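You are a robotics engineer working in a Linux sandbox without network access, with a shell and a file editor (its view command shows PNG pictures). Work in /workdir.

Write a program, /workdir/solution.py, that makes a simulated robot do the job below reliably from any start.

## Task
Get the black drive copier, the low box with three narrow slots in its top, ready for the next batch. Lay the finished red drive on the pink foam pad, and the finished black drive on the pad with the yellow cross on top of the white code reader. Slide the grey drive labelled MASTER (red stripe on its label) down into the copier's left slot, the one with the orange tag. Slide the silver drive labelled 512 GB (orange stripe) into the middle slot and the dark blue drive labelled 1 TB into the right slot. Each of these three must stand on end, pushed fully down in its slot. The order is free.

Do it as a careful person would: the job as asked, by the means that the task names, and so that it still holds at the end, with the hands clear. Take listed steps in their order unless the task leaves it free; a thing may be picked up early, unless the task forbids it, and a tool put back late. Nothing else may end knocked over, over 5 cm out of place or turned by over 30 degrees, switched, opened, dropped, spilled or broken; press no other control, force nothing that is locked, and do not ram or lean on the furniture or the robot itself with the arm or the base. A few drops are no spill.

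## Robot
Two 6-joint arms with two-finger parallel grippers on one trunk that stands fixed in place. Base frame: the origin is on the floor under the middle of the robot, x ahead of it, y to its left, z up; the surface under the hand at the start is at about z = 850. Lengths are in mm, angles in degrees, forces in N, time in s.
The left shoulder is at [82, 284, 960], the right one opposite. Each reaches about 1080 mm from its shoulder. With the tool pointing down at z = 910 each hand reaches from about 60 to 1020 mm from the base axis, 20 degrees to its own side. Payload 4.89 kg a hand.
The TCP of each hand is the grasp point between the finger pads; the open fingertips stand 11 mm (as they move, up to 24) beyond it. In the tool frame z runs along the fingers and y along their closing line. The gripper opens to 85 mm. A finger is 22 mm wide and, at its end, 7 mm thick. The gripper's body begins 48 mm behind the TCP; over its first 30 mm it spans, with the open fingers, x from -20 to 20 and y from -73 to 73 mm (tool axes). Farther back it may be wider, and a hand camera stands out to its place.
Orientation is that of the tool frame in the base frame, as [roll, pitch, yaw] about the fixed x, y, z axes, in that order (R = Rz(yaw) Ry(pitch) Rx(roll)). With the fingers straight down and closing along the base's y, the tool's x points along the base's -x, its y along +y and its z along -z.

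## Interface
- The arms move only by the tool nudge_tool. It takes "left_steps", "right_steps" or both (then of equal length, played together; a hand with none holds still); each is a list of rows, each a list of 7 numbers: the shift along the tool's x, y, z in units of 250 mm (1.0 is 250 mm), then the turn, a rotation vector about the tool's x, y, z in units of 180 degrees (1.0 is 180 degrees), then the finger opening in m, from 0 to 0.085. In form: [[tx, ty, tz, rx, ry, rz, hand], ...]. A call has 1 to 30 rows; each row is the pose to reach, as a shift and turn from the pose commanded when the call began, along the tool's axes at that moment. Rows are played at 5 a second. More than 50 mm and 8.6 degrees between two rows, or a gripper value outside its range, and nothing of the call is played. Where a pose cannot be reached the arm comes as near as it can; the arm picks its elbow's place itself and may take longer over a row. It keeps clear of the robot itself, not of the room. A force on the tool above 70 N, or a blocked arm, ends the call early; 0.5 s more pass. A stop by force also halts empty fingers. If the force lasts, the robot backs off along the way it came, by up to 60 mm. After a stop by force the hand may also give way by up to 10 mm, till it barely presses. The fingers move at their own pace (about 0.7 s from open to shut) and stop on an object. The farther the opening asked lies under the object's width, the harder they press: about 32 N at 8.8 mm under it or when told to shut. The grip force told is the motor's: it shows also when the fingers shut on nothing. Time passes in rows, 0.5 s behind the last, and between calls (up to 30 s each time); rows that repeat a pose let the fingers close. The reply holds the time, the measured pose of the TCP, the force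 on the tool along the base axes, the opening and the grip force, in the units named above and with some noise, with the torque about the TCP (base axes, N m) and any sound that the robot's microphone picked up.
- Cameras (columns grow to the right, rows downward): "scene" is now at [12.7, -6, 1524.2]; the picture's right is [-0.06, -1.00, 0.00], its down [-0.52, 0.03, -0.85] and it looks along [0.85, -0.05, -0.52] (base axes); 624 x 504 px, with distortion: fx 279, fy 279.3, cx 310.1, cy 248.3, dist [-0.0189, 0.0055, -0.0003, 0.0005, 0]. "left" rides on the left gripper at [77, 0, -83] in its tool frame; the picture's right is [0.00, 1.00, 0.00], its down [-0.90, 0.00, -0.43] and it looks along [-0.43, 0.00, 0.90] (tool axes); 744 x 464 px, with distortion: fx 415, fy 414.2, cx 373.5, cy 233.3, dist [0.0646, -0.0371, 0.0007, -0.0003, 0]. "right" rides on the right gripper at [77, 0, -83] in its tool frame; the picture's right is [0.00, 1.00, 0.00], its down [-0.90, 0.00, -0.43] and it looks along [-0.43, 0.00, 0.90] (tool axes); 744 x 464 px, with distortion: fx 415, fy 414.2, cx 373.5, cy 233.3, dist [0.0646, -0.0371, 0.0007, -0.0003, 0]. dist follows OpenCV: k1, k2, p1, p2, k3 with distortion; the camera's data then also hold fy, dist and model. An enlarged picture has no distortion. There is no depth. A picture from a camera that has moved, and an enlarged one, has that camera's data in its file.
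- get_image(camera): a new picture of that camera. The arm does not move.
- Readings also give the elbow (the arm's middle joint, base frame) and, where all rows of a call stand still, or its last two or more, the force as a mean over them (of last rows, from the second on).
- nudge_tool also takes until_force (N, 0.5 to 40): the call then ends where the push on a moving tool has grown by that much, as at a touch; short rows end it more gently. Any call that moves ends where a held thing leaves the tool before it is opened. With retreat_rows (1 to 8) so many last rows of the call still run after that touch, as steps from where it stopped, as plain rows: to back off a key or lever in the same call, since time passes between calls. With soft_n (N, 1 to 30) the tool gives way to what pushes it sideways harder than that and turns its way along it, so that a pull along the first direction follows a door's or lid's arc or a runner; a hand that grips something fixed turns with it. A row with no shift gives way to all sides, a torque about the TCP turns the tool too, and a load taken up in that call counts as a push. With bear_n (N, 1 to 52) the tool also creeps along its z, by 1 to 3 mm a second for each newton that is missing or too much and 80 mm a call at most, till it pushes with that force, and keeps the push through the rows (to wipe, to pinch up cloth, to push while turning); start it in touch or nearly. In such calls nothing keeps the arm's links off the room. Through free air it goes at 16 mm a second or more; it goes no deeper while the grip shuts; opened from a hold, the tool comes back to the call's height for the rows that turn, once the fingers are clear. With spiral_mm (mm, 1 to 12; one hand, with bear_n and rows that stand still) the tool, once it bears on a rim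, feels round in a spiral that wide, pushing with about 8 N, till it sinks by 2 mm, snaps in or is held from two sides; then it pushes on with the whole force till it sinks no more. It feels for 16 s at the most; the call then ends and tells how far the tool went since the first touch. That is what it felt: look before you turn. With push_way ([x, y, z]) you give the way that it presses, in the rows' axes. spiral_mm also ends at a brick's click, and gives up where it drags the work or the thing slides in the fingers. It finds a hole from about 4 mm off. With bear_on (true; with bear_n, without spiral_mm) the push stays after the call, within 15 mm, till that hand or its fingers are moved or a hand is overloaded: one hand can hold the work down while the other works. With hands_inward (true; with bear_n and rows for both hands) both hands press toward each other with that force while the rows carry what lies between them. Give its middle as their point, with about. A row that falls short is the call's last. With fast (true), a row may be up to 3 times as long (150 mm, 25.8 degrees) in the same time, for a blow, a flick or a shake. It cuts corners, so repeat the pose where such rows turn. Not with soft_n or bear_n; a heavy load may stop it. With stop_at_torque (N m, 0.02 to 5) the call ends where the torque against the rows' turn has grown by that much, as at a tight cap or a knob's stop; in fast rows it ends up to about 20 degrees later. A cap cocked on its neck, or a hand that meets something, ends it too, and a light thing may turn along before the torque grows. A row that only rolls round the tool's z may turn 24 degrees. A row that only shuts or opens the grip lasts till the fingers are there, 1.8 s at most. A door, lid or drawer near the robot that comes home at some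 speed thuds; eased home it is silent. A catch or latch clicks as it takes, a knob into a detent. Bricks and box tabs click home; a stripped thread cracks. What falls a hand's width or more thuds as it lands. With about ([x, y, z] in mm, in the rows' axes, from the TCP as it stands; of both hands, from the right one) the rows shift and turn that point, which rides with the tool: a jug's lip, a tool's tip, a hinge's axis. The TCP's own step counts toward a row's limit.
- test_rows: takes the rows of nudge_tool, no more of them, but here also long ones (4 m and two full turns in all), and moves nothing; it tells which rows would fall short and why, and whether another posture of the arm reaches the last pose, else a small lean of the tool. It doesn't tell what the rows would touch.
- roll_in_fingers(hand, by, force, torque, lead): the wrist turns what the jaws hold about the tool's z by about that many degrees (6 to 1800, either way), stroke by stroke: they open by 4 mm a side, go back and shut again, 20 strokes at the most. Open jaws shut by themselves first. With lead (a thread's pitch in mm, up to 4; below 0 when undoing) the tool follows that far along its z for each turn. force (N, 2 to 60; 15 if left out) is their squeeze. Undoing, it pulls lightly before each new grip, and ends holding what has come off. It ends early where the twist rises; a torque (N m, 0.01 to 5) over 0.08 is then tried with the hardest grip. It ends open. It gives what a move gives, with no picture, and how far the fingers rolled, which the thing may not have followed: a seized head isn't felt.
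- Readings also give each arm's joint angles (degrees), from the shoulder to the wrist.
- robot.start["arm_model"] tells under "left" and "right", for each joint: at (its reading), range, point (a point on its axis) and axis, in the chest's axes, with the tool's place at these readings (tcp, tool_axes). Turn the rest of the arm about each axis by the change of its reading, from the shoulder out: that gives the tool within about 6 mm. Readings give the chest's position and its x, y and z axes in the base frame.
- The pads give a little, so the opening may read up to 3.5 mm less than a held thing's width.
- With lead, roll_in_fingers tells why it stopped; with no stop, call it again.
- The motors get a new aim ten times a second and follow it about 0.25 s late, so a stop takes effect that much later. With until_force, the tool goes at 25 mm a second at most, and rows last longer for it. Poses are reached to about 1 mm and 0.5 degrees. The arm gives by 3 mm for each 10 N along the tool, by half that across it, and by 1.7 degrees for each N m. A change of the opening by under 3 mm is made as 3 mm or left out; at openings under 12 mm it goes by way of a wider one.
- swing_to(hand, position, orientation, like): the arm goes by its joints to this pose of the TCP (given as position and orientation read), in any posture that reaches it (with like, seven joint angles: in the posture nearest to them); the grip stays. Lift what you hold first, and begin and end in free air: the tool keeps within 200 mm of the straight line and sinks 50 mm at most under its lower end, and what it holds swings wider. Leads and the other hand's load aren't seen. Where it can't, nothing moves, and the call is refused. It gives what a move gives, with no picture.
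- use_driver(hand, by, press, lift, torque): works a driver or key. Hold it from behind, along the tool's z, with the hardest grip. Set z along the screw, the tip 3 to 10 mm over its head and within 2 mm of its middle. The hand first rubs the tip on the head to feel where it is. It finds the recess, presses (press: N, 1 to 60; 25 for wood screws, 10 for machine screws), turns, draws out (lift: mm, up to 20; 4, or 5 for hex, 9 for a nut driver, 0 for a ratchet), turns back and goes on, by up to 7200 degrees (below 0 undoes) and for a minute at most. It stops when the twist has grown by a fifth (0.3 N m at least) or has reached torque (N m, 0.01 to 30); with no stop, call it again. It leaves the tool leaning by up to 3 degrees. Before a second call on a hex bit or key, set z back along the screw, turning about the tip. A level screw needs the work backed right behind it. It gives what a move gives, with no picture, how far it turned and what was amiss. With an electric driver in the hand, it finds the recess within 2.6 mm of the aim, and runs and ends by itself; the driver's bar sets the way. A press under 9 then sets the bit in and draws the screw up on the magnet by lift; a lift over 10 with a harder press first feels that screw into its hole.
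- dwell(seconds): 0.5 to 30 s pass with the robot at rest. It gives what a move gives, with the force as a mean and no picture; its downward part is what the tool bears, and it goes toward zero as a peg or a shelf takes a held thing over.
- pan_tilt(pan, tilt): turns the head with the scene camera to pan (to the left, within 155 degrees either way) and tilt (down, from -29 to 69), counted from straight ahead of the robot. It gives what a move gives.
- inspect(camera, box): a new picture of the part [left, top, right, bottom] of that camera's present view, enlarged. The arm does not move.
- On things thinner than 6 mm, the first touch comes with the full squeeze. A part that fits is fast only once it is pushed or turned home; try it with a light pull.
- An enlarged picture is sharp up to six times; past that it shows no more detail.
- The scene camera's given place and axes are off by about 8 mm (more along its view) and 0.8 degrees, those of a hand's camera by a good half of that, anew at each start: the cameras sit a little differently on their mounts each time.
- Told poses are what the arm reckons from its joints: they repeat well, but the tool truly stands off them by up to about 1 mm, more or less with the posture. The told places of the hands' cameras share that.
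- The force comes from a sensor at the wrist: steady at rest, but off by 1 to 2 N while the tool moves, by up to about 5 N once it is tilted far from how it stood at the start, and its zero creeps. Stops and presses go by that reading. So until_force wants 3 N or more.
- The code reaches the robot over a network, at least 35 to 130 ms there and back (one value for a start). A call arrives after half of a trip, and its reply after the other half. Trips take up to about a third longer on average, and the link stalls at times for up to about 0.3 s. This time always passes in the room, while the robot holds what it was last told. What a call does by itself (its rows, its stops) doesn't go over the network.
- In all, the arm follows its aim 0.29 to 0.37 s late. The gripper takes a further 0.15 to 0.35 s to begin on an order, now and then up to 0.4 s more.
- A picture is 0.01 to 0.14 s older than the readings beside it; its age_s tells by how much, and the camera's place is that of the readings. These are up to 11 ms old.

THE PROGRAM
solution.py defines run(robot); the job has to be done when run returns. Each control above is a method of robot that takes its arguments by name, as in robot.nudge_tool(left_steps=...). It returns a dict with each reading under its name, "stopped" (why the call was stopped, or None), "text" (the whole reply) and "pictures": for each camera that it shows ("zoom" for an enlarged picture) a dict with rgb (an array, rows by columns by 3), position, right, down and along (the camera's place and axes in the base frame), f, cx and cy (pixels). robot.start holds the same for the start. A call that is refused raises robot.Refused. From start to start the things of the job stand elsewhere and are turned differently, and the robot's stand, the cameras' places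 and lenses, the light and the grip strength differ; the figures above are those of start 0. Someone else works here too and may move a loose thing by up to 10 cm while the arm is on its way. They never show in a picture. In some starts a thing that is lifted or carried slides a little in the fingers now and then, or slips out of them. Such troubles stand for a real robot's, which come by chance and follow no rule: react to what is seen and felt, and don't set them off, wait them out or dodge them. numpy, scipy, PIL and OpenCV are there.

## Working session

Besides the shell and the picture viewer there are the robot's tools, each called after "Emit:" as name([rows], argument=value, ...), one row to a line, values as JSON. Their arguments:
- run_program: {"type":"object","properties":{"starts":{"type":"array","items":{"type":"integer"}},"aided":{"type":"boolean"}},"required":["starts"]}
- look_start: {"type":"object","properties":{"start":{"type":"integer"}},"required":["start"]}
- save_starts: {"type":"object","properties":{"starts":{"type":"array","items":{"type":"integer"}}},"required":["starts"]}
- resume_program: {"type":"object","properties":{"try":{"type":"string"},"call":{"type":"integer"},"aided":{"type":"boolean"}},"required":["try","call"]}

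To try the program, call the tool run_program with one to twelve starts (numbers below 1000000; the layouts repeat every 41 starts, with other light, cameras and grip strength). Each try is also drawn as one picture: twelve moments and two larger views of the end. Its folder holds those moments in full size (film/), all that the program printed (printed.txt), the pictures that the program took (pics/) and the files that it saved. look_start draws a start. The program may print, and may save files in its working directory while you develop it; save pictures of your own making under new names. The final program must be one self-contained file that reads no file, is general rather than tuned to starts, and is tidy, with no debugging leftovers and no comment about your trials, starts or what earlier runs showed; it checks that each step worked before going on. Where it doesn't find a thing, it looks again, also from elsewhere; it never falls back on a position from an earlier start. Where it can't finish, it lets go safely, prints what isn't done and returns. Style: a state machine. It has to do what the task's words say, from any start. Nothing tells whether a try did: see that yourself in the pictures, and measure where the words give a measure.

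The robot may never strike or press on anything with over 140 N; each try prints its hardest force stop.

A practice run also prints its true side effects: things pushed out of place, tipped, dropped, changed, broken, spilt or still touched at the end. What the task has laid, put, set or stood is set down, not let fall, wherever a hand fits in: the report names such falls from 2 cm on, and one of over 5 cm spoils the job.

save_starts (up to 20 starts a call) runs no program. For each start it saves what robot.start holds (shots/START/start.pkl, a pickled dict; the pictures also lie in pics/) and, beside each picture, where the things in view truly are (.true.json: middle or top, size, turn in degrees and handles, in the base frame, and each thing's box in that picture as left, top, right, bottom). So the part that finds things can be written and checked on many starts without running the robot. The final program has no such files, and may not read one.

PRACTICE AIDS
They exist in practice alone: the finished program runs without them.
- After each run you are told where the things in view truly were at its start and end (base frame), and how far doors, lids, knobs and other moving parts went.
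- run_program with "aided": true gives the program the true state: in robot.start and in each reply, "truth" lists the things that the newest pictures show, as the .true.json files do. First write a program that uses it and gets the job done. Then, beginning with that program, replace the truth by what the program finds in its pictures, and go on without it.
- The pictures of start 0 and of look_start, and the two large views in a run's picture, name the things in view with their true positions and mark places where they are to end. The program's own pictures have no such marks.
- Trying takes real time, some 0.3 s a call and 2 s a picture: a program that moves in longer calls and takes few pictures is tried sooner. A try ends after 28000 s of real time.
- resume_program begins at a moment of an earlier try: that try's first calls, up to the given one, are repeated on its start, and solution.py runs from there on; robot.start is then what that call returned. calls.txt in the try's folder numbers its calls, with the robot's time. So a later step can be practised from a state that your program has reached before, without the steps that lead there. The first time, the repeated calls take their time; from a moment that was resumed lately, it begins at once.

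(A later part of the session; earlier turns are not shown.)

```bash
cd /workdir && ls -la . src dev && wc -l src/* && cat src/a_geometry.py && cat src/b_vision.py
```

```text
.:
total 88
drwxr-xr-x  9 agent agent  4096 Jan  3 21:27 .
drwxr-xr-x 22 root  root   4096 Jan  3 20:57 ..
drwxr-xr-x  2 agent agent  4096 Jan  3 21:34 dev
drwxr-xr-x  2 agent agent  4096 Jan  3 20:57 pics
drwxr-xr-x  6 agent agent  4096 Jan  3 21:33 runs
drwxr-xr-x 30 agent agent  4096 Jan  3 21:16 shots
-rw-r--r--  1 agent agent 51854 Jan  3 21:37 solution.py
drwxr-xr-x  2 agent agent  4096 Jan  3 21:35 src
drwxr-xr-x  3 agent agent  4096 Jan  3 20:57 start0
drwxr-xr-x  2 agent agent  4096 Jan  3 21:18 view

dev:
total 76
drwxr-xr-x 2 agent agent 4096 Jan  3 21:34 .
drwxr-xr-x 9 agent agent 4096 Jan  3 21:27 ..
-rw-r--r-- 1 agent agent 1735 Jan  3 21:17 base.py
-rw-r--r-- 1 agent agent  194 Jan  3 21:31 build.sh
-rw-r--r-- 1 agent agent 2160 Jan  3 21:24 cal0.py
-rw-r--r-- 1 agent agent 1889 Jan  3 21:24 cam.py
-rw-r--r-- 1 agent agent  391 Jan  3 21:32 lib.py
-rw-r--r-- 1 agent agent 8753 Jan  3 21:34 mock.py
-rw-r--r-- 1 agent agent  474 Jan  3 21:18 mont.py
-rw-r--r-- 1 agent agent 1148 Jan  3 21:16 rel.py
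-rw-r--r-- 1 agent agent  858 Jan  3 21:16 summ.py
-rw-r--r-- 1 agent agent  347 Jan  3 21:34 t_mock.py
-rw-r--r-- 1 agent agent 1274 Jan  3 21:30 t_reach.py
-rw-r--r-- 1 agent agent 2012 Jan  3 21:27 t_shots.py
-rw-r--r-- 1 agent agent 2168 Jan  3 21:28 t_skew.py
-rw-r--r-- 1 agent agent 3751 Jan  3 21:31 tail.py
-rw-r--r-- 1 agent agent  224 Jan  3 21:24 x0.npy

src:
total 60
drwxr-xr-x 2 agent agent  4096 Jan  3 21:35 .
drwxr-xr-x 9 agent agent  4096 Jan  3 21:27 ..
-rw-r--r-- 1 agent agent  2362 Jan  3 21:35 a_geometry.py
-rw-r--r-- 1 agent agent 16165 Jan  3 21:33 b_vision.py
-rw-r--r-- 1 agent agent 10873 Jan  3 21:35 c_arm.py
-rw-r--r-- 1 agent agent 18703 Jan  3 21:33 d_job.py
   84 src/a_geometry.py
  334 src/b_vision.py
  220 src/c_arm.py
  411 src/d_job.py
 1049 total
"""Get the drive copier ready for the next batch.

The two finished drives are lifted off the copier and laid on their pads. Each new drive
is turned on the bench until its connector faces the robot, taken with the hand leaning
45 degrees, swung upright and slid into its slot. Lengths are in mm, angles in degrees,
and a pose is a 4 x 4 matrix in the base frame unless it is said to be in another.
"""
import functools
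import itertools
from dataclasses import dataclass
from enum import Enum, auto

import cv2
import numpy as np
from scipy.optimize import least_squares, minimize
from scipy.spatial import ConvexHull
from scipy.spatial.transform import Rotation

BENCH_TOP = 850.0
COPIER_TOP = BENCH_TOP + 80
READER_TOP = BENCH_TOP + 62
DRIVE = np.array([100.0, 70.0, 9.5])    # its x points to the connector, its z out of the label
FOAM = np.array([108.0, 73.0, 25.0])
SLOT_DEPTH = 40.0
SLOT_OFFSET = {"silver": 0.0, "blue": -110.0, "master": 110.0}    # left of the middle slot
FINISHED = ("red", "black")
DRIVES = FINISHED + tuple(SLOT_OFFSET)


# ---------------------------------------------------------------- geometry

inverse = np.linalg.inv
norm = np.linalg.norm


def shift(x=0.0, y=0.0, z=0.0):
    pose = np.eye(4)
    pose[:3, 3] = x, y, z
    return pose


def turn(axes, angles):
    pose = np.eye(4)
    pose[:3, :3] = Rotation.from_euler(axes, angles, degrees=True).as_matrix()
    return pose


def from_vector(vector):
    """The pose given by a shift followed by a rotation vector."""
    pose = shift(*vector[:3])
    pose[:3, :3] = cv2.Rodrigues(np.radians(vector[3:]))[0]
    return pose


def to_vector(pose):
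    return np.r_[pose[:3, 3], Rotation.from_matrix(pose[:3, :3]).as_rotvec(degrees=True)]


def apply(pose, points):
    return np.asarray(points, float) @ pose[:3, :3].T + pose[:3, 3]


def apart(first, second):
    """Distance and angle between two poses."""
    vector = to_vector(inverse(first) @ second)
    return norm(vector[:3]), norm(vector[3:])


def near(first, second, distance, angle):
    return bool(np.all(np.array(apart(first, second)) <= (distance, angle)))


def yaw_of(pose):
    return np.degrees(np.arctan2(pose[1, 0], pose[0, 0]))


def wrap(angle):
    return (angle + 180) % 360 - 180


def corners(pose, size):
    return apply(pose, np.array(list(itertools.product((-0.5, 0.5), repeat=3))) * size)


# ---------------------------------------------------------------- vision

def tones(rgb):
    """Log brightness and two log colour ratios: exposure and colour cast only offset them."""
    mix = np.array([[1 / 3, 1 / 3, 1 / 3], [1, -1, 0], [0, 1, -1]], np.float32)
    return np.log(np.asarray(rgb, np.float32) + 15) @ mix.T


def light(rgb):
    """Roughly linear light, in which a blurred edge keeps its place."""
    return (np.asarray(rgb, np.float32) / 255) ** 2


class View:
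    """An undistorted picture. `mount` corrects the camera pose that the robot tells."""

    def __init__(self, picture, mount):
        self.focal = picture["f"]
        self.lens = np.array([[self.focal, 0, picture["cx"]],
                              [0, picture.get("fy", self.focal), picture["cy"]], [0, 0, 1]])
        self.told = shift(*picture["position"])
        axes = np.column_stack([picture[key] for key in ("right", "down", "along")])
        self.told[:3, :3] = Rotation.from_matrix(axes).as_matrix()
        self.pose = self.told @ mount
        rgb = np.ascontiguousarray(picture["rgb"], np.uint8)
        self.size = rgb.shape[1::-1]
        distortion = np.array(picture.get("dist", np.zeros(5)), float)
        maps = cv2.initUndistortRectifyMap(self.lens, distortion, None, self.lens, self.size,
                                           cv2.CV_32FC1)
        self.rgb = cv2.remap(rgb, *maps, cv2.INTER_CUBIC, borderMode=cv2.BORDER_REPLICATE)
        self.tones, self.light = tones(self.rgb), light(self.rgb)

    def project(self, points):
        pixels = apply(inverse(self.pose), points) @ self.lens.T
        return pixels[..., :2] / np.maximum(pixels[..., 2:], 1.0)

    def shows(self, points):
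        pixels = self.project(points)
        return np.all((pixels > 1) & (pixels < np.array(self.size) - 2), axis=-1)

    def sample(self, image, grid):
        return cv2.remap(image, self.project(grid).astype(np.float32), None, cv2.INTER_LINEAR,
                         borderMode=cv2.BORDER_REPLICATE)

    def on_level(self, pixels, height):
        rays = np.c_[pixels, np.ones(len(pixels))] @ inverse(self.lens).T @ self.pose[:3, :3].T
        return self.pose[:3, 3] + rays * (height - self.pose[2, 3]) / rays[:, 2:]

    def pixel_size(self, pose):
        return max(apply(inverse(self.pose), pose[:3, 3])[2], 50.0) / self.focal

    def smoothed(self, pose, cell):
        return cv2.GaussianBlur(self.tones, (0, 0), max(0.3, 0.4 * cell / self.pixel_size(pose)))

    def rectified(self, image, plane, half, cell):
        """The image on the x-y plane of a pose, `half` cells to each side of its origin."""
        cells = np.array([[cell, 0, -cell * half[0]], [0, cell, -cell * half[1]], [0, 0, 1]])
        warp = self.lens @ (inverse(self.pose) @ plane)[:3, [0, 1, 3]] @ cells
        return cv2.warpPerspective(image, warp, (2 * half[0] + 1, 2 * half[1] + 1),
                                   flags=cv2.INTER_LINEAR | cv2.WARP_INVERSE_MAP,
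                                   borderMode=cv2.BORDER_REPLICATE)


class Pattern:
    """The look of a flat face that lies `height` above its thing's origin.

    `patches` are coloured rectangles (x0, x1, y0, y1, rgb), of which the first holds all
    others. `edges` are the lines (x0, y0, x1, y1) that are sharp enough to measure by.
    """

    def __init__(self, patches, edges, height=0.0):
        self.patches, self.height = patches, height
        x0, x1, y0, y1, _ = patches[0]
        self.middle = shift((x0 + x1) / 2, (y0 + y1) / 2, height)
        self.extent = np.array([x1 - x0, y1 - y0]) / 2
        self.templates = {cell: self._draw(cell) for cell in (1, 2)}
        points, ways = [], []
        for edge in edges:
            begin, end = np.c_[np.reshape(edge, (2, 2)), [height] * 2]
            count = max(1, round(norm(end - begin) / 8))
            points += [begin + (end - begin) * (k + 0.5) / count for k in range(count)]
            ways += [(end - begin) / norm(end - begin)] * count
        self.points, self.ways = np.array(points), np.array(ways)
        self.normals = np.cross(self.ways, [0, 0, 1])

    def colour_at(self, points):
        rgb = np.zeros(points.shape[:-1] + (3,), np.float32) + self.patches[0][4]
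        x, y = points[..., 0], points[..., 1]
        for x0, x1, y0, y1, colour in self.patches[1:]:
            rgb[(x >= x0) & (x < x1) & (y >= y0) & (y < y1)] = colour
        return rgb

    def _draw(self, cell):
        half = (self.extent // cell).astype(int)
        fine = [((np.arange(4 * (2 * n + 1)) - 1.5) / 4 - n) * cell for n in half]
        image = tones(self.colour_at(np.dstack(np.meshgrid(*fine)) + self.middle[:2, 3]))
        image = cv2.GaussianBlur(image, (0, 0), 2.0)
        return cv2.resize(image, None, fx=0.25, fy=0.25, interpolation=cv2.INTER_AREA)


def outline(x0, x1, y0, y1):
    return [(x0 + 1, y0, x1 - 1, y0), (x0 + 1, y1, x1 - 1, y1),
            (x0, y0 + 1, x0, y1 - 1), (x1, y0 + 1, x1, y1 - 1)]


PAPER = np.array([190, 186, 180])
STRIPE = {"master": (125, 42, 40), "silver": (175, 90, 42), "blue": (72, 48, 102),
          "red": (38, 85, 50), "black": (28, 105, 110)}
CASE = {"master": (70, 70, 70), "silver": (105, 105, 104), "blue": (18, 42, 85),
        "red": (105, 24, 22), "black": (20, 20, 20)}
TITLE_END = {"master": 13, "silver": 5, "blue": -10, "red": -8, "black": 8}


def label_pattern(name, end):
    """A drive's labelled face, as far toward the connector as x = `end`."""
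    stripe = np.array(STRIPE[name])
    patches = [(-44, end, -32, 32, CASE[name]), (-37, 37, -26, 26, PAPER),
               (-37, 37, 14.6, 26, stripe), (-33, 31, 17.8, 22.4, 0.6 * stripe + 0.4 * PAPER),
               (-33, TITLE_END[name], -2.5, 11, 0.42 * PAPER),
               (-33, -3, -21, -7, 0.88 * PAPER), (6, 32, -21, -7.5, 0.6 * PAPER)]
    edges = [(-36, y, min(36, end), y) for y in (-26, 14.6, 26)]
    edges += [(x, y0, x, y1) for x in (-37, 37) if x < end for y0, y1 in ((-25, 14), (16, 25))]
    return Pattern(patches, edges, DRIVE[2] / 2)


LABEL = {name: label_pattern(name, 44) for name in DRIVES}
LABEL_IN_SLOT = {name: label_pattern(name, 4) for name in SLOT_OFFSET}
HOUSING, HOLLOW, ORANGE, YELLOW = (62, 60, 62), (24, 24, 24), (205, 110, 45), (185, 145, 35)
MOUTH, TAG = (-6.75, 6.75, -37.4, 37.4), (-38.2, -21.8, -35, 35)
SLOT = Pattern([(-14, 14, -48, 48, HOUSING), (*MOUTH, HOLLOW)], outline(*MOUTH))
TAGGED_SLOT = Pattern([(-70, 30, -52, 56, HOUSING), (*MOUTH, HOLLOW), (*TAG, ORANGE),
                       (-35, -25, -29, 29, (210, 150, 105))], outline(*MOUTH) + outline(*TAG))
CROSS = Pattern([(-44, 44, -44, 44, HOUSING), (-36, 36, -5.6, 5.6, YELLOW),
                 (-5.6, 5.6, -36, 36, YELLOW)],
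                [edge for side in (-5.6, 5.6) for near_end, far_end in ((8, 35), (-8, -35))
                 for edge in ((near_end, side, far_end, side), (side, near_end, side, far_end))])

# How far a pose may be off its guess: along x, y, z, then about them.
LEVEL = (30, 30, 1.0, 0.3, 0.3, 20)
LOOSE = (30, 30, 15, 8, 8, 20)


@dataclass
class Sighting:
    """A pattern found in one picture, with the camera's rays to its edges."""
    pattern: Pattern
    told: np.ndarray
    pose: np.ndarray
    rays: np.ndarray = None
    weights: np.ndarray = None
    likeness: float = 0.0
    support: float = 0.0

    def misfit(self, camera, pose):
        """How far, in weighted pixels, each ray passes from its edge."""
        seen = inverse(camera) @ pose
        planes = np.cross(apply(seen, self.pattern.points), self.pattern.ways @ seen[:3, :3].T)
        return self.weights * np.sum(planes * self.rays, axis=1) / norm(planes, axis=1)


def tempered(errors, scale):
    """Residuals whose squares add up to a loss that outliers hardly sway."""
    return np.sign(errors) * np.sqrt(np.log1p((errors / scale) ** 2))


def matches(view, pattern, guess, reach, angles, cell):
    """The best fit of the template at each angle in the guess's plane, best first."""
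    template = pattern.templates[cell]
    span = int(reach / cell)
    half = template.shape[1] // 2 + span, template.shape[0] // 2 + span
    image = view.smoothed(guess, cell)
    found = []
    for angle in angles:
        pose = guess @ turn("z", angle)
        patch = view.rectified(image, pose @ pattern.middle, half, cell)
        scores = cv2.matchTemplate(patch, template, cv2.TM_CCOEFF_NORMED)
        inside = view.rectified(np.pad(np.ones(np.array(image.shape[:2]) - 2, np.uint8), 1),
                                pose @ pattern.middle, (span, span), cell)
        _, score, _, spot = cv2.minMaxLoc(scores * inside)
        found.append((score, pose @ shift(*(np.array(spot) - span) * cell)))
    return sorted(found, key=lambda match: -match[0])


def trace_edges(view, sighting, reach, final):
    """Find each piece of edge within `reach` of where the sighting's pose puts it."""
    pattern = sighting.pattern
    across = np.linspace(-1.5 * reach, 1.5 * reach, 37)
    lines = pattern.points[:, None] + across[:, None] * pattern.normals[:, None]
    sides = [pattern.colour_at(pattern.points + side * pattern.normals) for side in (1, -1)]
    image, convert = (view.light, light) if final else (view.tones, tones)
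    change = convert(sides[0]) - convert(sides[1])
    profiles = np.mean([view.sample(image, apply(sighting.pose, lines + s * pattern.ways[:, None]))
                        for s in np.linspace(-3.5, 3.5, 15)], axis=0)
    signal = np.einsum("nkc,nc->nk", profiles, change / np.sum(change ** 2, axis=1)[:, None])
    if final:
        signal *= (light(sides).mean(axis=(0, 2)) / (profiles.mean(axis=(1, 2)) + 1e-3))[:, None]
    slope = np.abs(np.gradient(cv2.GaussianBlur(signal, (13, 1), 2.0), axis=1))
    peak = 6 + np.argmax((slope * np.exp(-0.3 * (across / reach) ** 2))[:, 6:-6], axis=1)
    before, at, after = (slope[np.arange(len(peak)), peak + k] for k in (-1, 0, 1))
    fraction = np.clip((after - before) / np.maximum(2 * (2 * at - before - after), 1e-9), -2, 2)
    offset = across[peak] + fraction * (across[1] - across[0])
    spots = apply(sighting.pose, pattern.points + offset[:, None] * pattern.normals)
    rays = apply(inverse(view.pose), spots)
    sighting.rays = view.focal * rays / norm(rays, axis=1)[:, None]
    sighting.weights = np.minimum(at / 0.025, 1) * view.shows(spots) * (np.abs(offset) < reach)


def refine(view, pattern, pose, freedom):
    """Fit the pose to the pattern's edges and rate the result."""
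    sighting = Sighting(pattern, view.told, pose)
    pixel = view.pixel_size(pose)
    change = np.zeros(6)
    for reach, final in ((3.5, False), (2.0, False), (1.0, True), (1.0, True)):
        trace_edges(view, sighting, max(reach, 2 * pixel), final)
        scale = 0.4 if final else max(0.6, 0.3 * reach / pixel)
        change = least_squares(
            lambda v: np.r_[tempered(sighting.misfit(view.pose, pose @ from_vector(v)), scale),
                            v / freedom], change, method="lm", max_nfev=100).x
        sighting.pose = pose @ from_vector(change)
    errors = np.abs(sighting.misfit(view.pose, sighting.pose))
    sighting.support = np.mean((sighting.weights > 0.3) & (errors < sighting.weights))
    sighting.likeness = matches(view, pattern, sighting.pose, 0, [0], 2)[0][0]
    return sighting


def sightings(view, pattern, guess, reach, swing, freedom):
    """Yield the likeliest places of a pattern within `reach` and `swing` of a guess."""
    tried = []
    angles = np.arange(-(swing // 10) * 10, min(swing + 1, 180), 10)
    for score, pose in matches(view, pattern, guess, reach, angles, 2):
        if score < 0.4 or len(tried) == 3:
            return
        if not any(near(pose, other, 25, 45) for other in tried):
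            tried.append(pose)
            pose = matches(view, pattern, pose, 4, range(-6, 7, 2), 1)[0][1]
            yield refine(view, pattern, pose, freedom)


def find(view, pattern, guess, reach, swing, freedom=LEVEL):
    return next((seen for seen in sightings(view, pattern, guess, reach, swing, freedom)
                 if seen.likeness > 0.6 and seen.support > 0.5), None)


def owner(view, pose):
    """The drive that has the stripe and case colours seen at this pose."""
    def tint(*rows):
        grid = [[(x, y, DRIVE[2] / 2) for x in range(-33, 34, 2)] for y in rows]
        return np.median(view.sample(view.tones, apply(pose, grid)), axis=(0, 1))[1:]

    def agreement(name):
        known = (tones([STRIPE[name], CASE[name]]) - tones(PAPER))[:, 1:] * weights
        return np.sum(known * seen) / norm(known)

    weights = np.array([[1.0], [0.6]])
    seen = (np.array([tint(17, 20, 23.5), tint(-29, -31)]) - tint(-5, -12, -23)) * weights
    return max(DRIVES, key=agreement)


def find_label(view, name, guess, reach, swing=180, freedom=LOOSE, patterns=LABEL):
    return next((seen for seen in sightings(view, patterns[name], guess, reach, swing, freedom)
                 if seen.likeness > 0.62 and seen.support > 0.5
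                 and owner(view, seen.pose) == name), None)


def adjust(mount, leeway, seen, places, freedom):
    """Fit a camera's mount, and the things that `freedom` names, to sightings by name."""
    free = [name for name in freedom if any(name == other for other, _ in seen)]
    spread = np.concatenate([leeway] + [freedom[name] for name in free])

    def unpack(values):
        changes = [from_vector(vector) for vector in values.reshape(-1, 6)]
        moved = {name: places[name] @ change for name, change in zip(free, changes[1:])}
        return mount @ changes[0], {**places, **moved}

    def errors(values):
        camera, poses = unpack(values)
        return np.concatenate([one.misfit(one.told @ camera, poses[name]) for name, one in seen])

    values = np.zeros(len(spread))
    for scale in (12, 4, 1.5):
        values = least_squares(lambda v: np.r_[tempered(errors(v), scale), v / spread], values).x
    return *unpack(values), np.median(np.abs(errors(values)))


def blob_outline(mask):
    """Points along the rim of the mask's largest patch, and that patch's area."""
    mask = cv2.morphologyEx(mask.astype(np.uint8), cv2.MORPH_OPEN, np.ones((7, 7), np.uint8))
    rims, _ = cv2.findContours(mask, cv2.RETR_EXTERNAL, cv2.CHAIN_APPROX_NONE)
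    if not rims:
        return None, 0.0
    rim = max(rims, key=cv2.contourArea)
    return rim[::max(1, len(rim) // 120), 0].astype(float), cv2.contourArea(rim)


def fit_box(view, rim, size, guess):
    """Shift and turn a level box till it encloses the rim; parts of it may be hidden."""
    def placed(values):
        return shift(*values[:2]) @ guess @ turn("z", values[2])

    def errors(values):
        pixels = view.project(corners(placed(values), size))
        sides = ConvexHull(pixels).equations
        outside = np.max(rim @ sides[:, :2].T + sides[:, 2], axis=1) * view.pixel_size(guess)
        return np.r_[np.where(outside > 0, outside / 2, np.tanh(outside / 2)), values / 30]

    fit = least_squares(errors, np.zeros(3), max_nfev=30)
    return fit.cost / len(rim), placed(fit.x)


def find_foam(view, last=None):
    """The pose of the pink pad; of two that fit equally, the one near its `last` pose."""
    _, redness, greenness = cv2.split(cv2.GaussianBlur(view.tones, (0, 0), 1.2))
    rim, area = blob_outline((redness > 0.18) & (redness < 0.75) & (greenness < 0.12)
                             & (view.rgb[..., 1] > 35))
    if rim is None:
        return None
    middle = shift(*view.on_level(rim, BENCH_TOP + FOAM[2] / 2).mean(axis=0))
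    if area * view.pixel_size(middle) ** 2 < 1500:
        return None
    cost, pose = min((fit_box(view, rim, FOAM - 1, middle @ turn("z", angle))
                      for angle in range(-60, 91, 30)), key=lambda fit: fit[0])
    if last is not None:
        other_cost, other = fit_box(view, rim, FOAM - 1, last)
        if other_cost < cost + 0.05:
            cost, pose = other_cost, other
    return pose if cost < 0.45 else None


def mat_share(view, points):
    """How many of these points show the bare green mat."""
    seen = view.sample(view.tones, np.reshape(points, (1, -1, 3)))[0]
    return np.mean((seen[:, 1] < -0.15) & (seen[:, 2] > -0.12))
```

```bash
cd /workdir && cat src/c_arm.py
```

```text
# ---------------------------------------------------------------- arms

class Setback(Exception):
    """A step did not work out."""


# Keep-out boxes (x0, x1, y0, y1, z0, z1) about the middle slot's mouth and the yellow cross.
AROUND_COPIER = {
    "bench": (-540, 400, -700, 1200, -130, -80), "copier": (-92, 82, -182, 182, -80, 0),
    "controls": (-114, -90, -160, 52, -60, -20), "monitor": (180, 270, -400, 140, -80, 400),
    "cabinet": (-5, 340, 222, 640, -80, 420), "cabinet handle": (-42, -5, 575, 615, 70, 300),
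    "valve": (-30, -5, 235, 345, -55, 15), "dispenser": (-115, -55, 210, 270, -80, 10),
    "fan": (130, 330, -620, -400, -80, 230), "instruments": (-250, 340, 700, 1200, -80, 200)}
AROUND_READER = {
    "reader": (-76, 98, -106, 106, -62, 0), "button": (-84, -76, -45, -18, -40, -12),
    "post": (72, 98, -96, -68, 0, 245), "boom": (-5, 98, -96, 5, 205, 250),
    "scanner": (-28, 28, -28, 28, 170, 240)}

# Balls (x, y, z, radius) that cover the hand above its fingers, in the tool frame.
HAND = np.array([(0, 52, -42, 21), (0, -52, -42, 21), (0, 50, -75, 23), (0, -50, -75, 23),
                 (0, 18, -68, 24), (0, -18, -68, 24), (0, 0, -95, 32), (-43, 0, -103, 24),
                 (81, 0, -103, 21), (52, 0, -118, 12), (0, 0, -130, 44), (0, 0, -165, 42),
                 (0, 0, -200, 42), (0, 0, -240, 44), (0, 0, -265, 42)], float)
FINGER_WIDTH, FINGER_THICKNESS = 22.0, 7.0
WIDE_OPEN, SQUEEZE = 85.0, 58.0
CAMERA_AT, LINE_OF_SIGHT = np.array([77.0, 0, -83]), np.array([-0.276, 0, 0.961])


def fingertip(opening):
    """How far the fingertips stand beyond the TCP."""
    return 11 + 0.34 * (WIDE_OPEN - opening)


def hand_at(heading, lean):
    """Fingers down with the camera toward `heading`; `lean` points them toward that side."""
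    return turn("ZYX", [heading, -lean, 180])


def finger_marks(opening, margin):
    """Points over the ends of both fingers, in the tool frame."""
    xs = np.linspace(-1, 1, 5) * (FINGER_WIDTH / 2 + margin)
    ys = opening / 2 + np.linspace(0, FINGER_THICKNESS + margin, 4)
    return np.array(list(itertools.product(xs, np.r_[ys, -ys], [fingertip(opening)])))


def boxes_about(pose, boxes):
    limits = np.reshape(list(boxes.values()), (-1, 3, 2))
    return [(pose @ shift(*box.mean(axis=1)), box[:, 1] - box[:, 0]) for box in limits]


class Room:
    """Obstacles, given as the poses and sizes of boxes."""

    def __init__(self, boxes):
        self.frames = inverse(np.array([pose for pose, _ in boxes]))
        self.halves = np.array([size for _, size in boxes])[:, None] / 2

    def clearance(self, points, radii=0.0):
        local = points @ self.frames[:, :3, :3].transpose(0, 2, 1) + self.frames[:, None, :3, 3]
        beyond = np.abs(local) - self.halves
        distance = norm(np.maximum(beyond, 0), axis=2) + np.minimum(beyond.max(axis=2), 0)
        return np.min(distance - radii)


class Arm:
    """One arm: what it can reach, the room that it takes up, and its moves."""

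    def __init__(self, robot, hand):
        self.robot, self.hand, self.reply = robot, hand, robot.start
        self.opening = WIDE_OPEN
        self.mount = None
        model = robot.start["arm_model"][hand]
        points, lateral = np.array(model["point"]), np.array(model["axis"][1])
        flat = points - np.outer(points @ lateral, lateral)
        self.base = robot.start["chest position"] + points[0] @ robot.start["chest axes"]
        self.offset = (points[5] - points[0]) @ lateral
        self.upper, self.fore = norm(flat[3] - flat[1]), norm(flat[4] - flat[3])
        self.neck = abs((points[6] - points[5]) @ model["axis"][5])
        self.length = abs((model["tcp"] - points[5]) @ model["axis"][6])
        self.rest = shift(380, 1.1 * self.base[1], BENCH_TOP + 350) @ hand_at(180, 0)

    @property
    def pose(self):
        return (shift(*self.reply[f"{self.hand}_position"])
                @ turn("xyz", self.reply[f"{self.hand}_orientation"]))

    @property
    def holds_drive(self):
        return (self.opening == SQUEEZE and self.reply[f"{self.hand}_grip_force"] > 5
                and self.reply[f"{self.hand}_grip_width"] > DRIVE[1] - 5)

    def bearing(self, tool):
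        """The direction of the arm's plane, in radians."""
        x, y, _ = apply(tool, [0, 0, -self.length]) - self.base
        return np.arctan2(y, x) - np.arcsin(np.clip(self.offset / np.hypot(x, y), -1, 1))

    def clearance(self, tool, room):
        """How far hand and arm stay from the obstacles and from the limits of their reach."""
        bearing = self.bearing(tool)
        ahead = np.array([np.cos(bearing), np.sin(bearing), 0])
        lateral = np.array([-ahead[1], ahead[0], 0])
        neck = np.cross(tool[:3, 2], lateral)
        neck /= norm(neck)
        knuckle = apply(tool, [0, 0, -self.length]) - self.neck * neck
        wrist = knuckle - self.offset * lateral
        reach = wrist - self.base
        span = norm(reach)
        along = (span ** 2 + self.upper ** 2 - self.fore ** 2) / (2 * span)
        rise = np.sqrt(max(self.upper ** 2 - along ** 2, 0))
        elbow = self.base + (along * reach + rise * np.cross(reach, lateral)) / span
        links = np.vstack([knuckle + np.outer([60, 20, -15], neck),
                           np.linspace(knuckle, wrist + 0.15 * (wrist - knuckle), 5),
                           np.linspace(wrist, elbow, 10)])
        twist_left = np.degrees(np.arccos(np.clip(tool[:3, 0] @ neck, -1, 1))) - 8
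        return min(room.clearance(np.vstack([apply(tool, HAND[:, :3]), links]),
                                  np.r_[HAND[:, 3], np.full(len(links), 44.0)]),
                   1.5 * (self.upper + self.fore - 4 - span), reach @ ahead - 130, 2 * twist_left)

    def steps(self, begin, end, stride):
        """Poses that ease from one pose to another and keep the wrist off its end stop."""
        def coordinates(tool):
            heading, roll, pitch = Rotation.from_matrix(
                (tool @ turn("x", 180))[:3, :3]).as_euler("ZXY", degrees=True)
            bearing = np.degrees(self.bearing(tool))
            return np.r_[tool[:3, 3], bearing + (heading - bearing) % 360, roll, pitch]

        first = coordinates(begin)
        way = coordinates(end) - first
        count = int(max(norm(way[:3]) / stride, np.abs(way[3:]).sum() / 8)) + 1
        shares = np.r_[(np.arange(count) + 0.5) / count, 1.0]
        return [shift(*at[:3]) @ turn("ZXY", at[3:]) @ turn("x", 180)
                for at in first + np.outer(shares, way)]

    def play(self, poses, **options):
        """Go through the poses; return why the robot stopped short, or None."""
        holding = self.holds_drive
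        for first in range(0, len(poses), 20):
            origin = inverse(self.pose)
            rows = [(to_vector(origin @ pose) / np.repeat([250, 180], 3)).tolist()
                    + [self.opening / 1000] for pose in poses[first:first + 20]]
            self.reply = self.robot.nudge_tool(**{f"{self.hand}_steps": rows}, **options)
            if holding and not self.holds_drive:
                raise Setback("the drive left the fingers")
            if self.reply["stopped"]:
                break
        return self.reply["stopped"]

    def move(self, *waypoints, stride=20):
        legs = itertools.pairwise([self.pose, *waypoints])
        stopped = self.play([pose for leg in legs for pose in self.steps(*leg, stride)])
        if stopped:
            raise Setback(stopped)

    def feel(self, target, force, stride=3):
        """Creep toward the target till something pushes back."""
        return self.play(self.steps(self.pose, target, stride), until_force=force)

    def grip(self, opening):
        self.opening = opening
        self.play([self.pose])

    def travel(self, target, room, load=None):
        """Move by a clear route; `load` is a held drive's pose in the tool frame."""
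        if load is None:
            tips = finger_marks(self.opening, 2)
        else:
            grid = itertools.product(np.linspace(-0.5, 0.5, 5), (-0.5, 0, 0.5), (-0.5, 0.5))
            tips = np.vstack([finger_marks(DRIVE[1], 2), apply(load, list(grid) * DRIVE)])

        def gap(tool):
            return min(self.clearance(tool, room), room.clearance(apply(tool, tips)))

        def ways_out(tool):
            back = -tool[:3, 2] * (120, 120, 0)
            home = (self.base - tool[:3, 3]) * (0.15, 0.15, 0)
            return [shift(*aside) @ shift(z=up) @ tool for aside in (np.zeros(3), back, home)
                    for up in (0, 35, 90, 160) if up or norm(aside) > 20]

        @functools.cache
        def is_clear(first, second):
            return all(gap(tool) > needed for tool in self.steps(nodes[first], nodes[second], 15))

        def length(route):
            return sum(norm(nodes[a][:3, 3] - nodes[b][:3, 3]) + 30
                       for a, b in itertools.pairwise(route))

        needed = min(gap(self.pose) - 2, gap(target) - 2, 12)
        hub = shift(480, self.base[1] / 4, BENCH_TOP + 200) @ hand_at(180, 0)
        exits, entries = ways_out(self.pose), ways_out(target)
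        nodes = [self.pose, target, hub, *exits, *entries]
        stops = [None, *range(3, 3 + len(exits))], [None, 2], [None, *range(-len(entries), 0)]
        routes = [[0, *filter(None, between), 1] for between in itertools.product(*stops)]
        for route in sorted(routes, key=length):
            if all(is_clear(*leg) for leg in itertools.pairwise(route)):
                return self.move(*(nodes[k] for k in route[1:]), stride=40 if load is None else 25)
        raise Setback("there is no clear way for the arm")

    def viewpoint(self, point, room, distance=190, heading=180, lean=15):
        """A clear pose from which the camera sees the point, as near as may be to the one asked."""
        options = itertools.product((0, -25, 25, -50, 50, -90, 90), (0, -15, -30, -45), (0, 60))
        for swing, tilt, farther in sorted(options, key=lambda option: np.abs(option).sum()):
            tool = (shift(*point) @ hand_at(heading + swing, max(lean + tilt, -45))
                    @ shift(*-(CAMERA_AT + (distance + farther) * LINE_OF_SIGHT)))
            if min(self.clearance(tool, room),
                   room.clearance(apply(tool, finger_marks(WIDE_OPEN, 0)))) > 30:
                return tool
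        return None

    def look(self):
        picture = self.robot.get_image(camera=self.hand)["pictures"][self.hand]
        return View(picture, np.eye(4) if self.mount is None else self.mount)


def grasp_on_drive(heading, lean, along=0.0, gap=1.0):
    """The tool in a lying drive's frame, its shut fingers `gap` above the drive's underside."""
    drop = (fingertip(DRIVE[1]) * np.cos(np.radians(lean))
            + FINGER_WIDTH / 2 * abs(np.sin(np.radians(lean))))
    return turn("z", heading) @ shift(along, 0, drop + gap - DRIVE[2] / 2) @ hand_at(0, lean)
```

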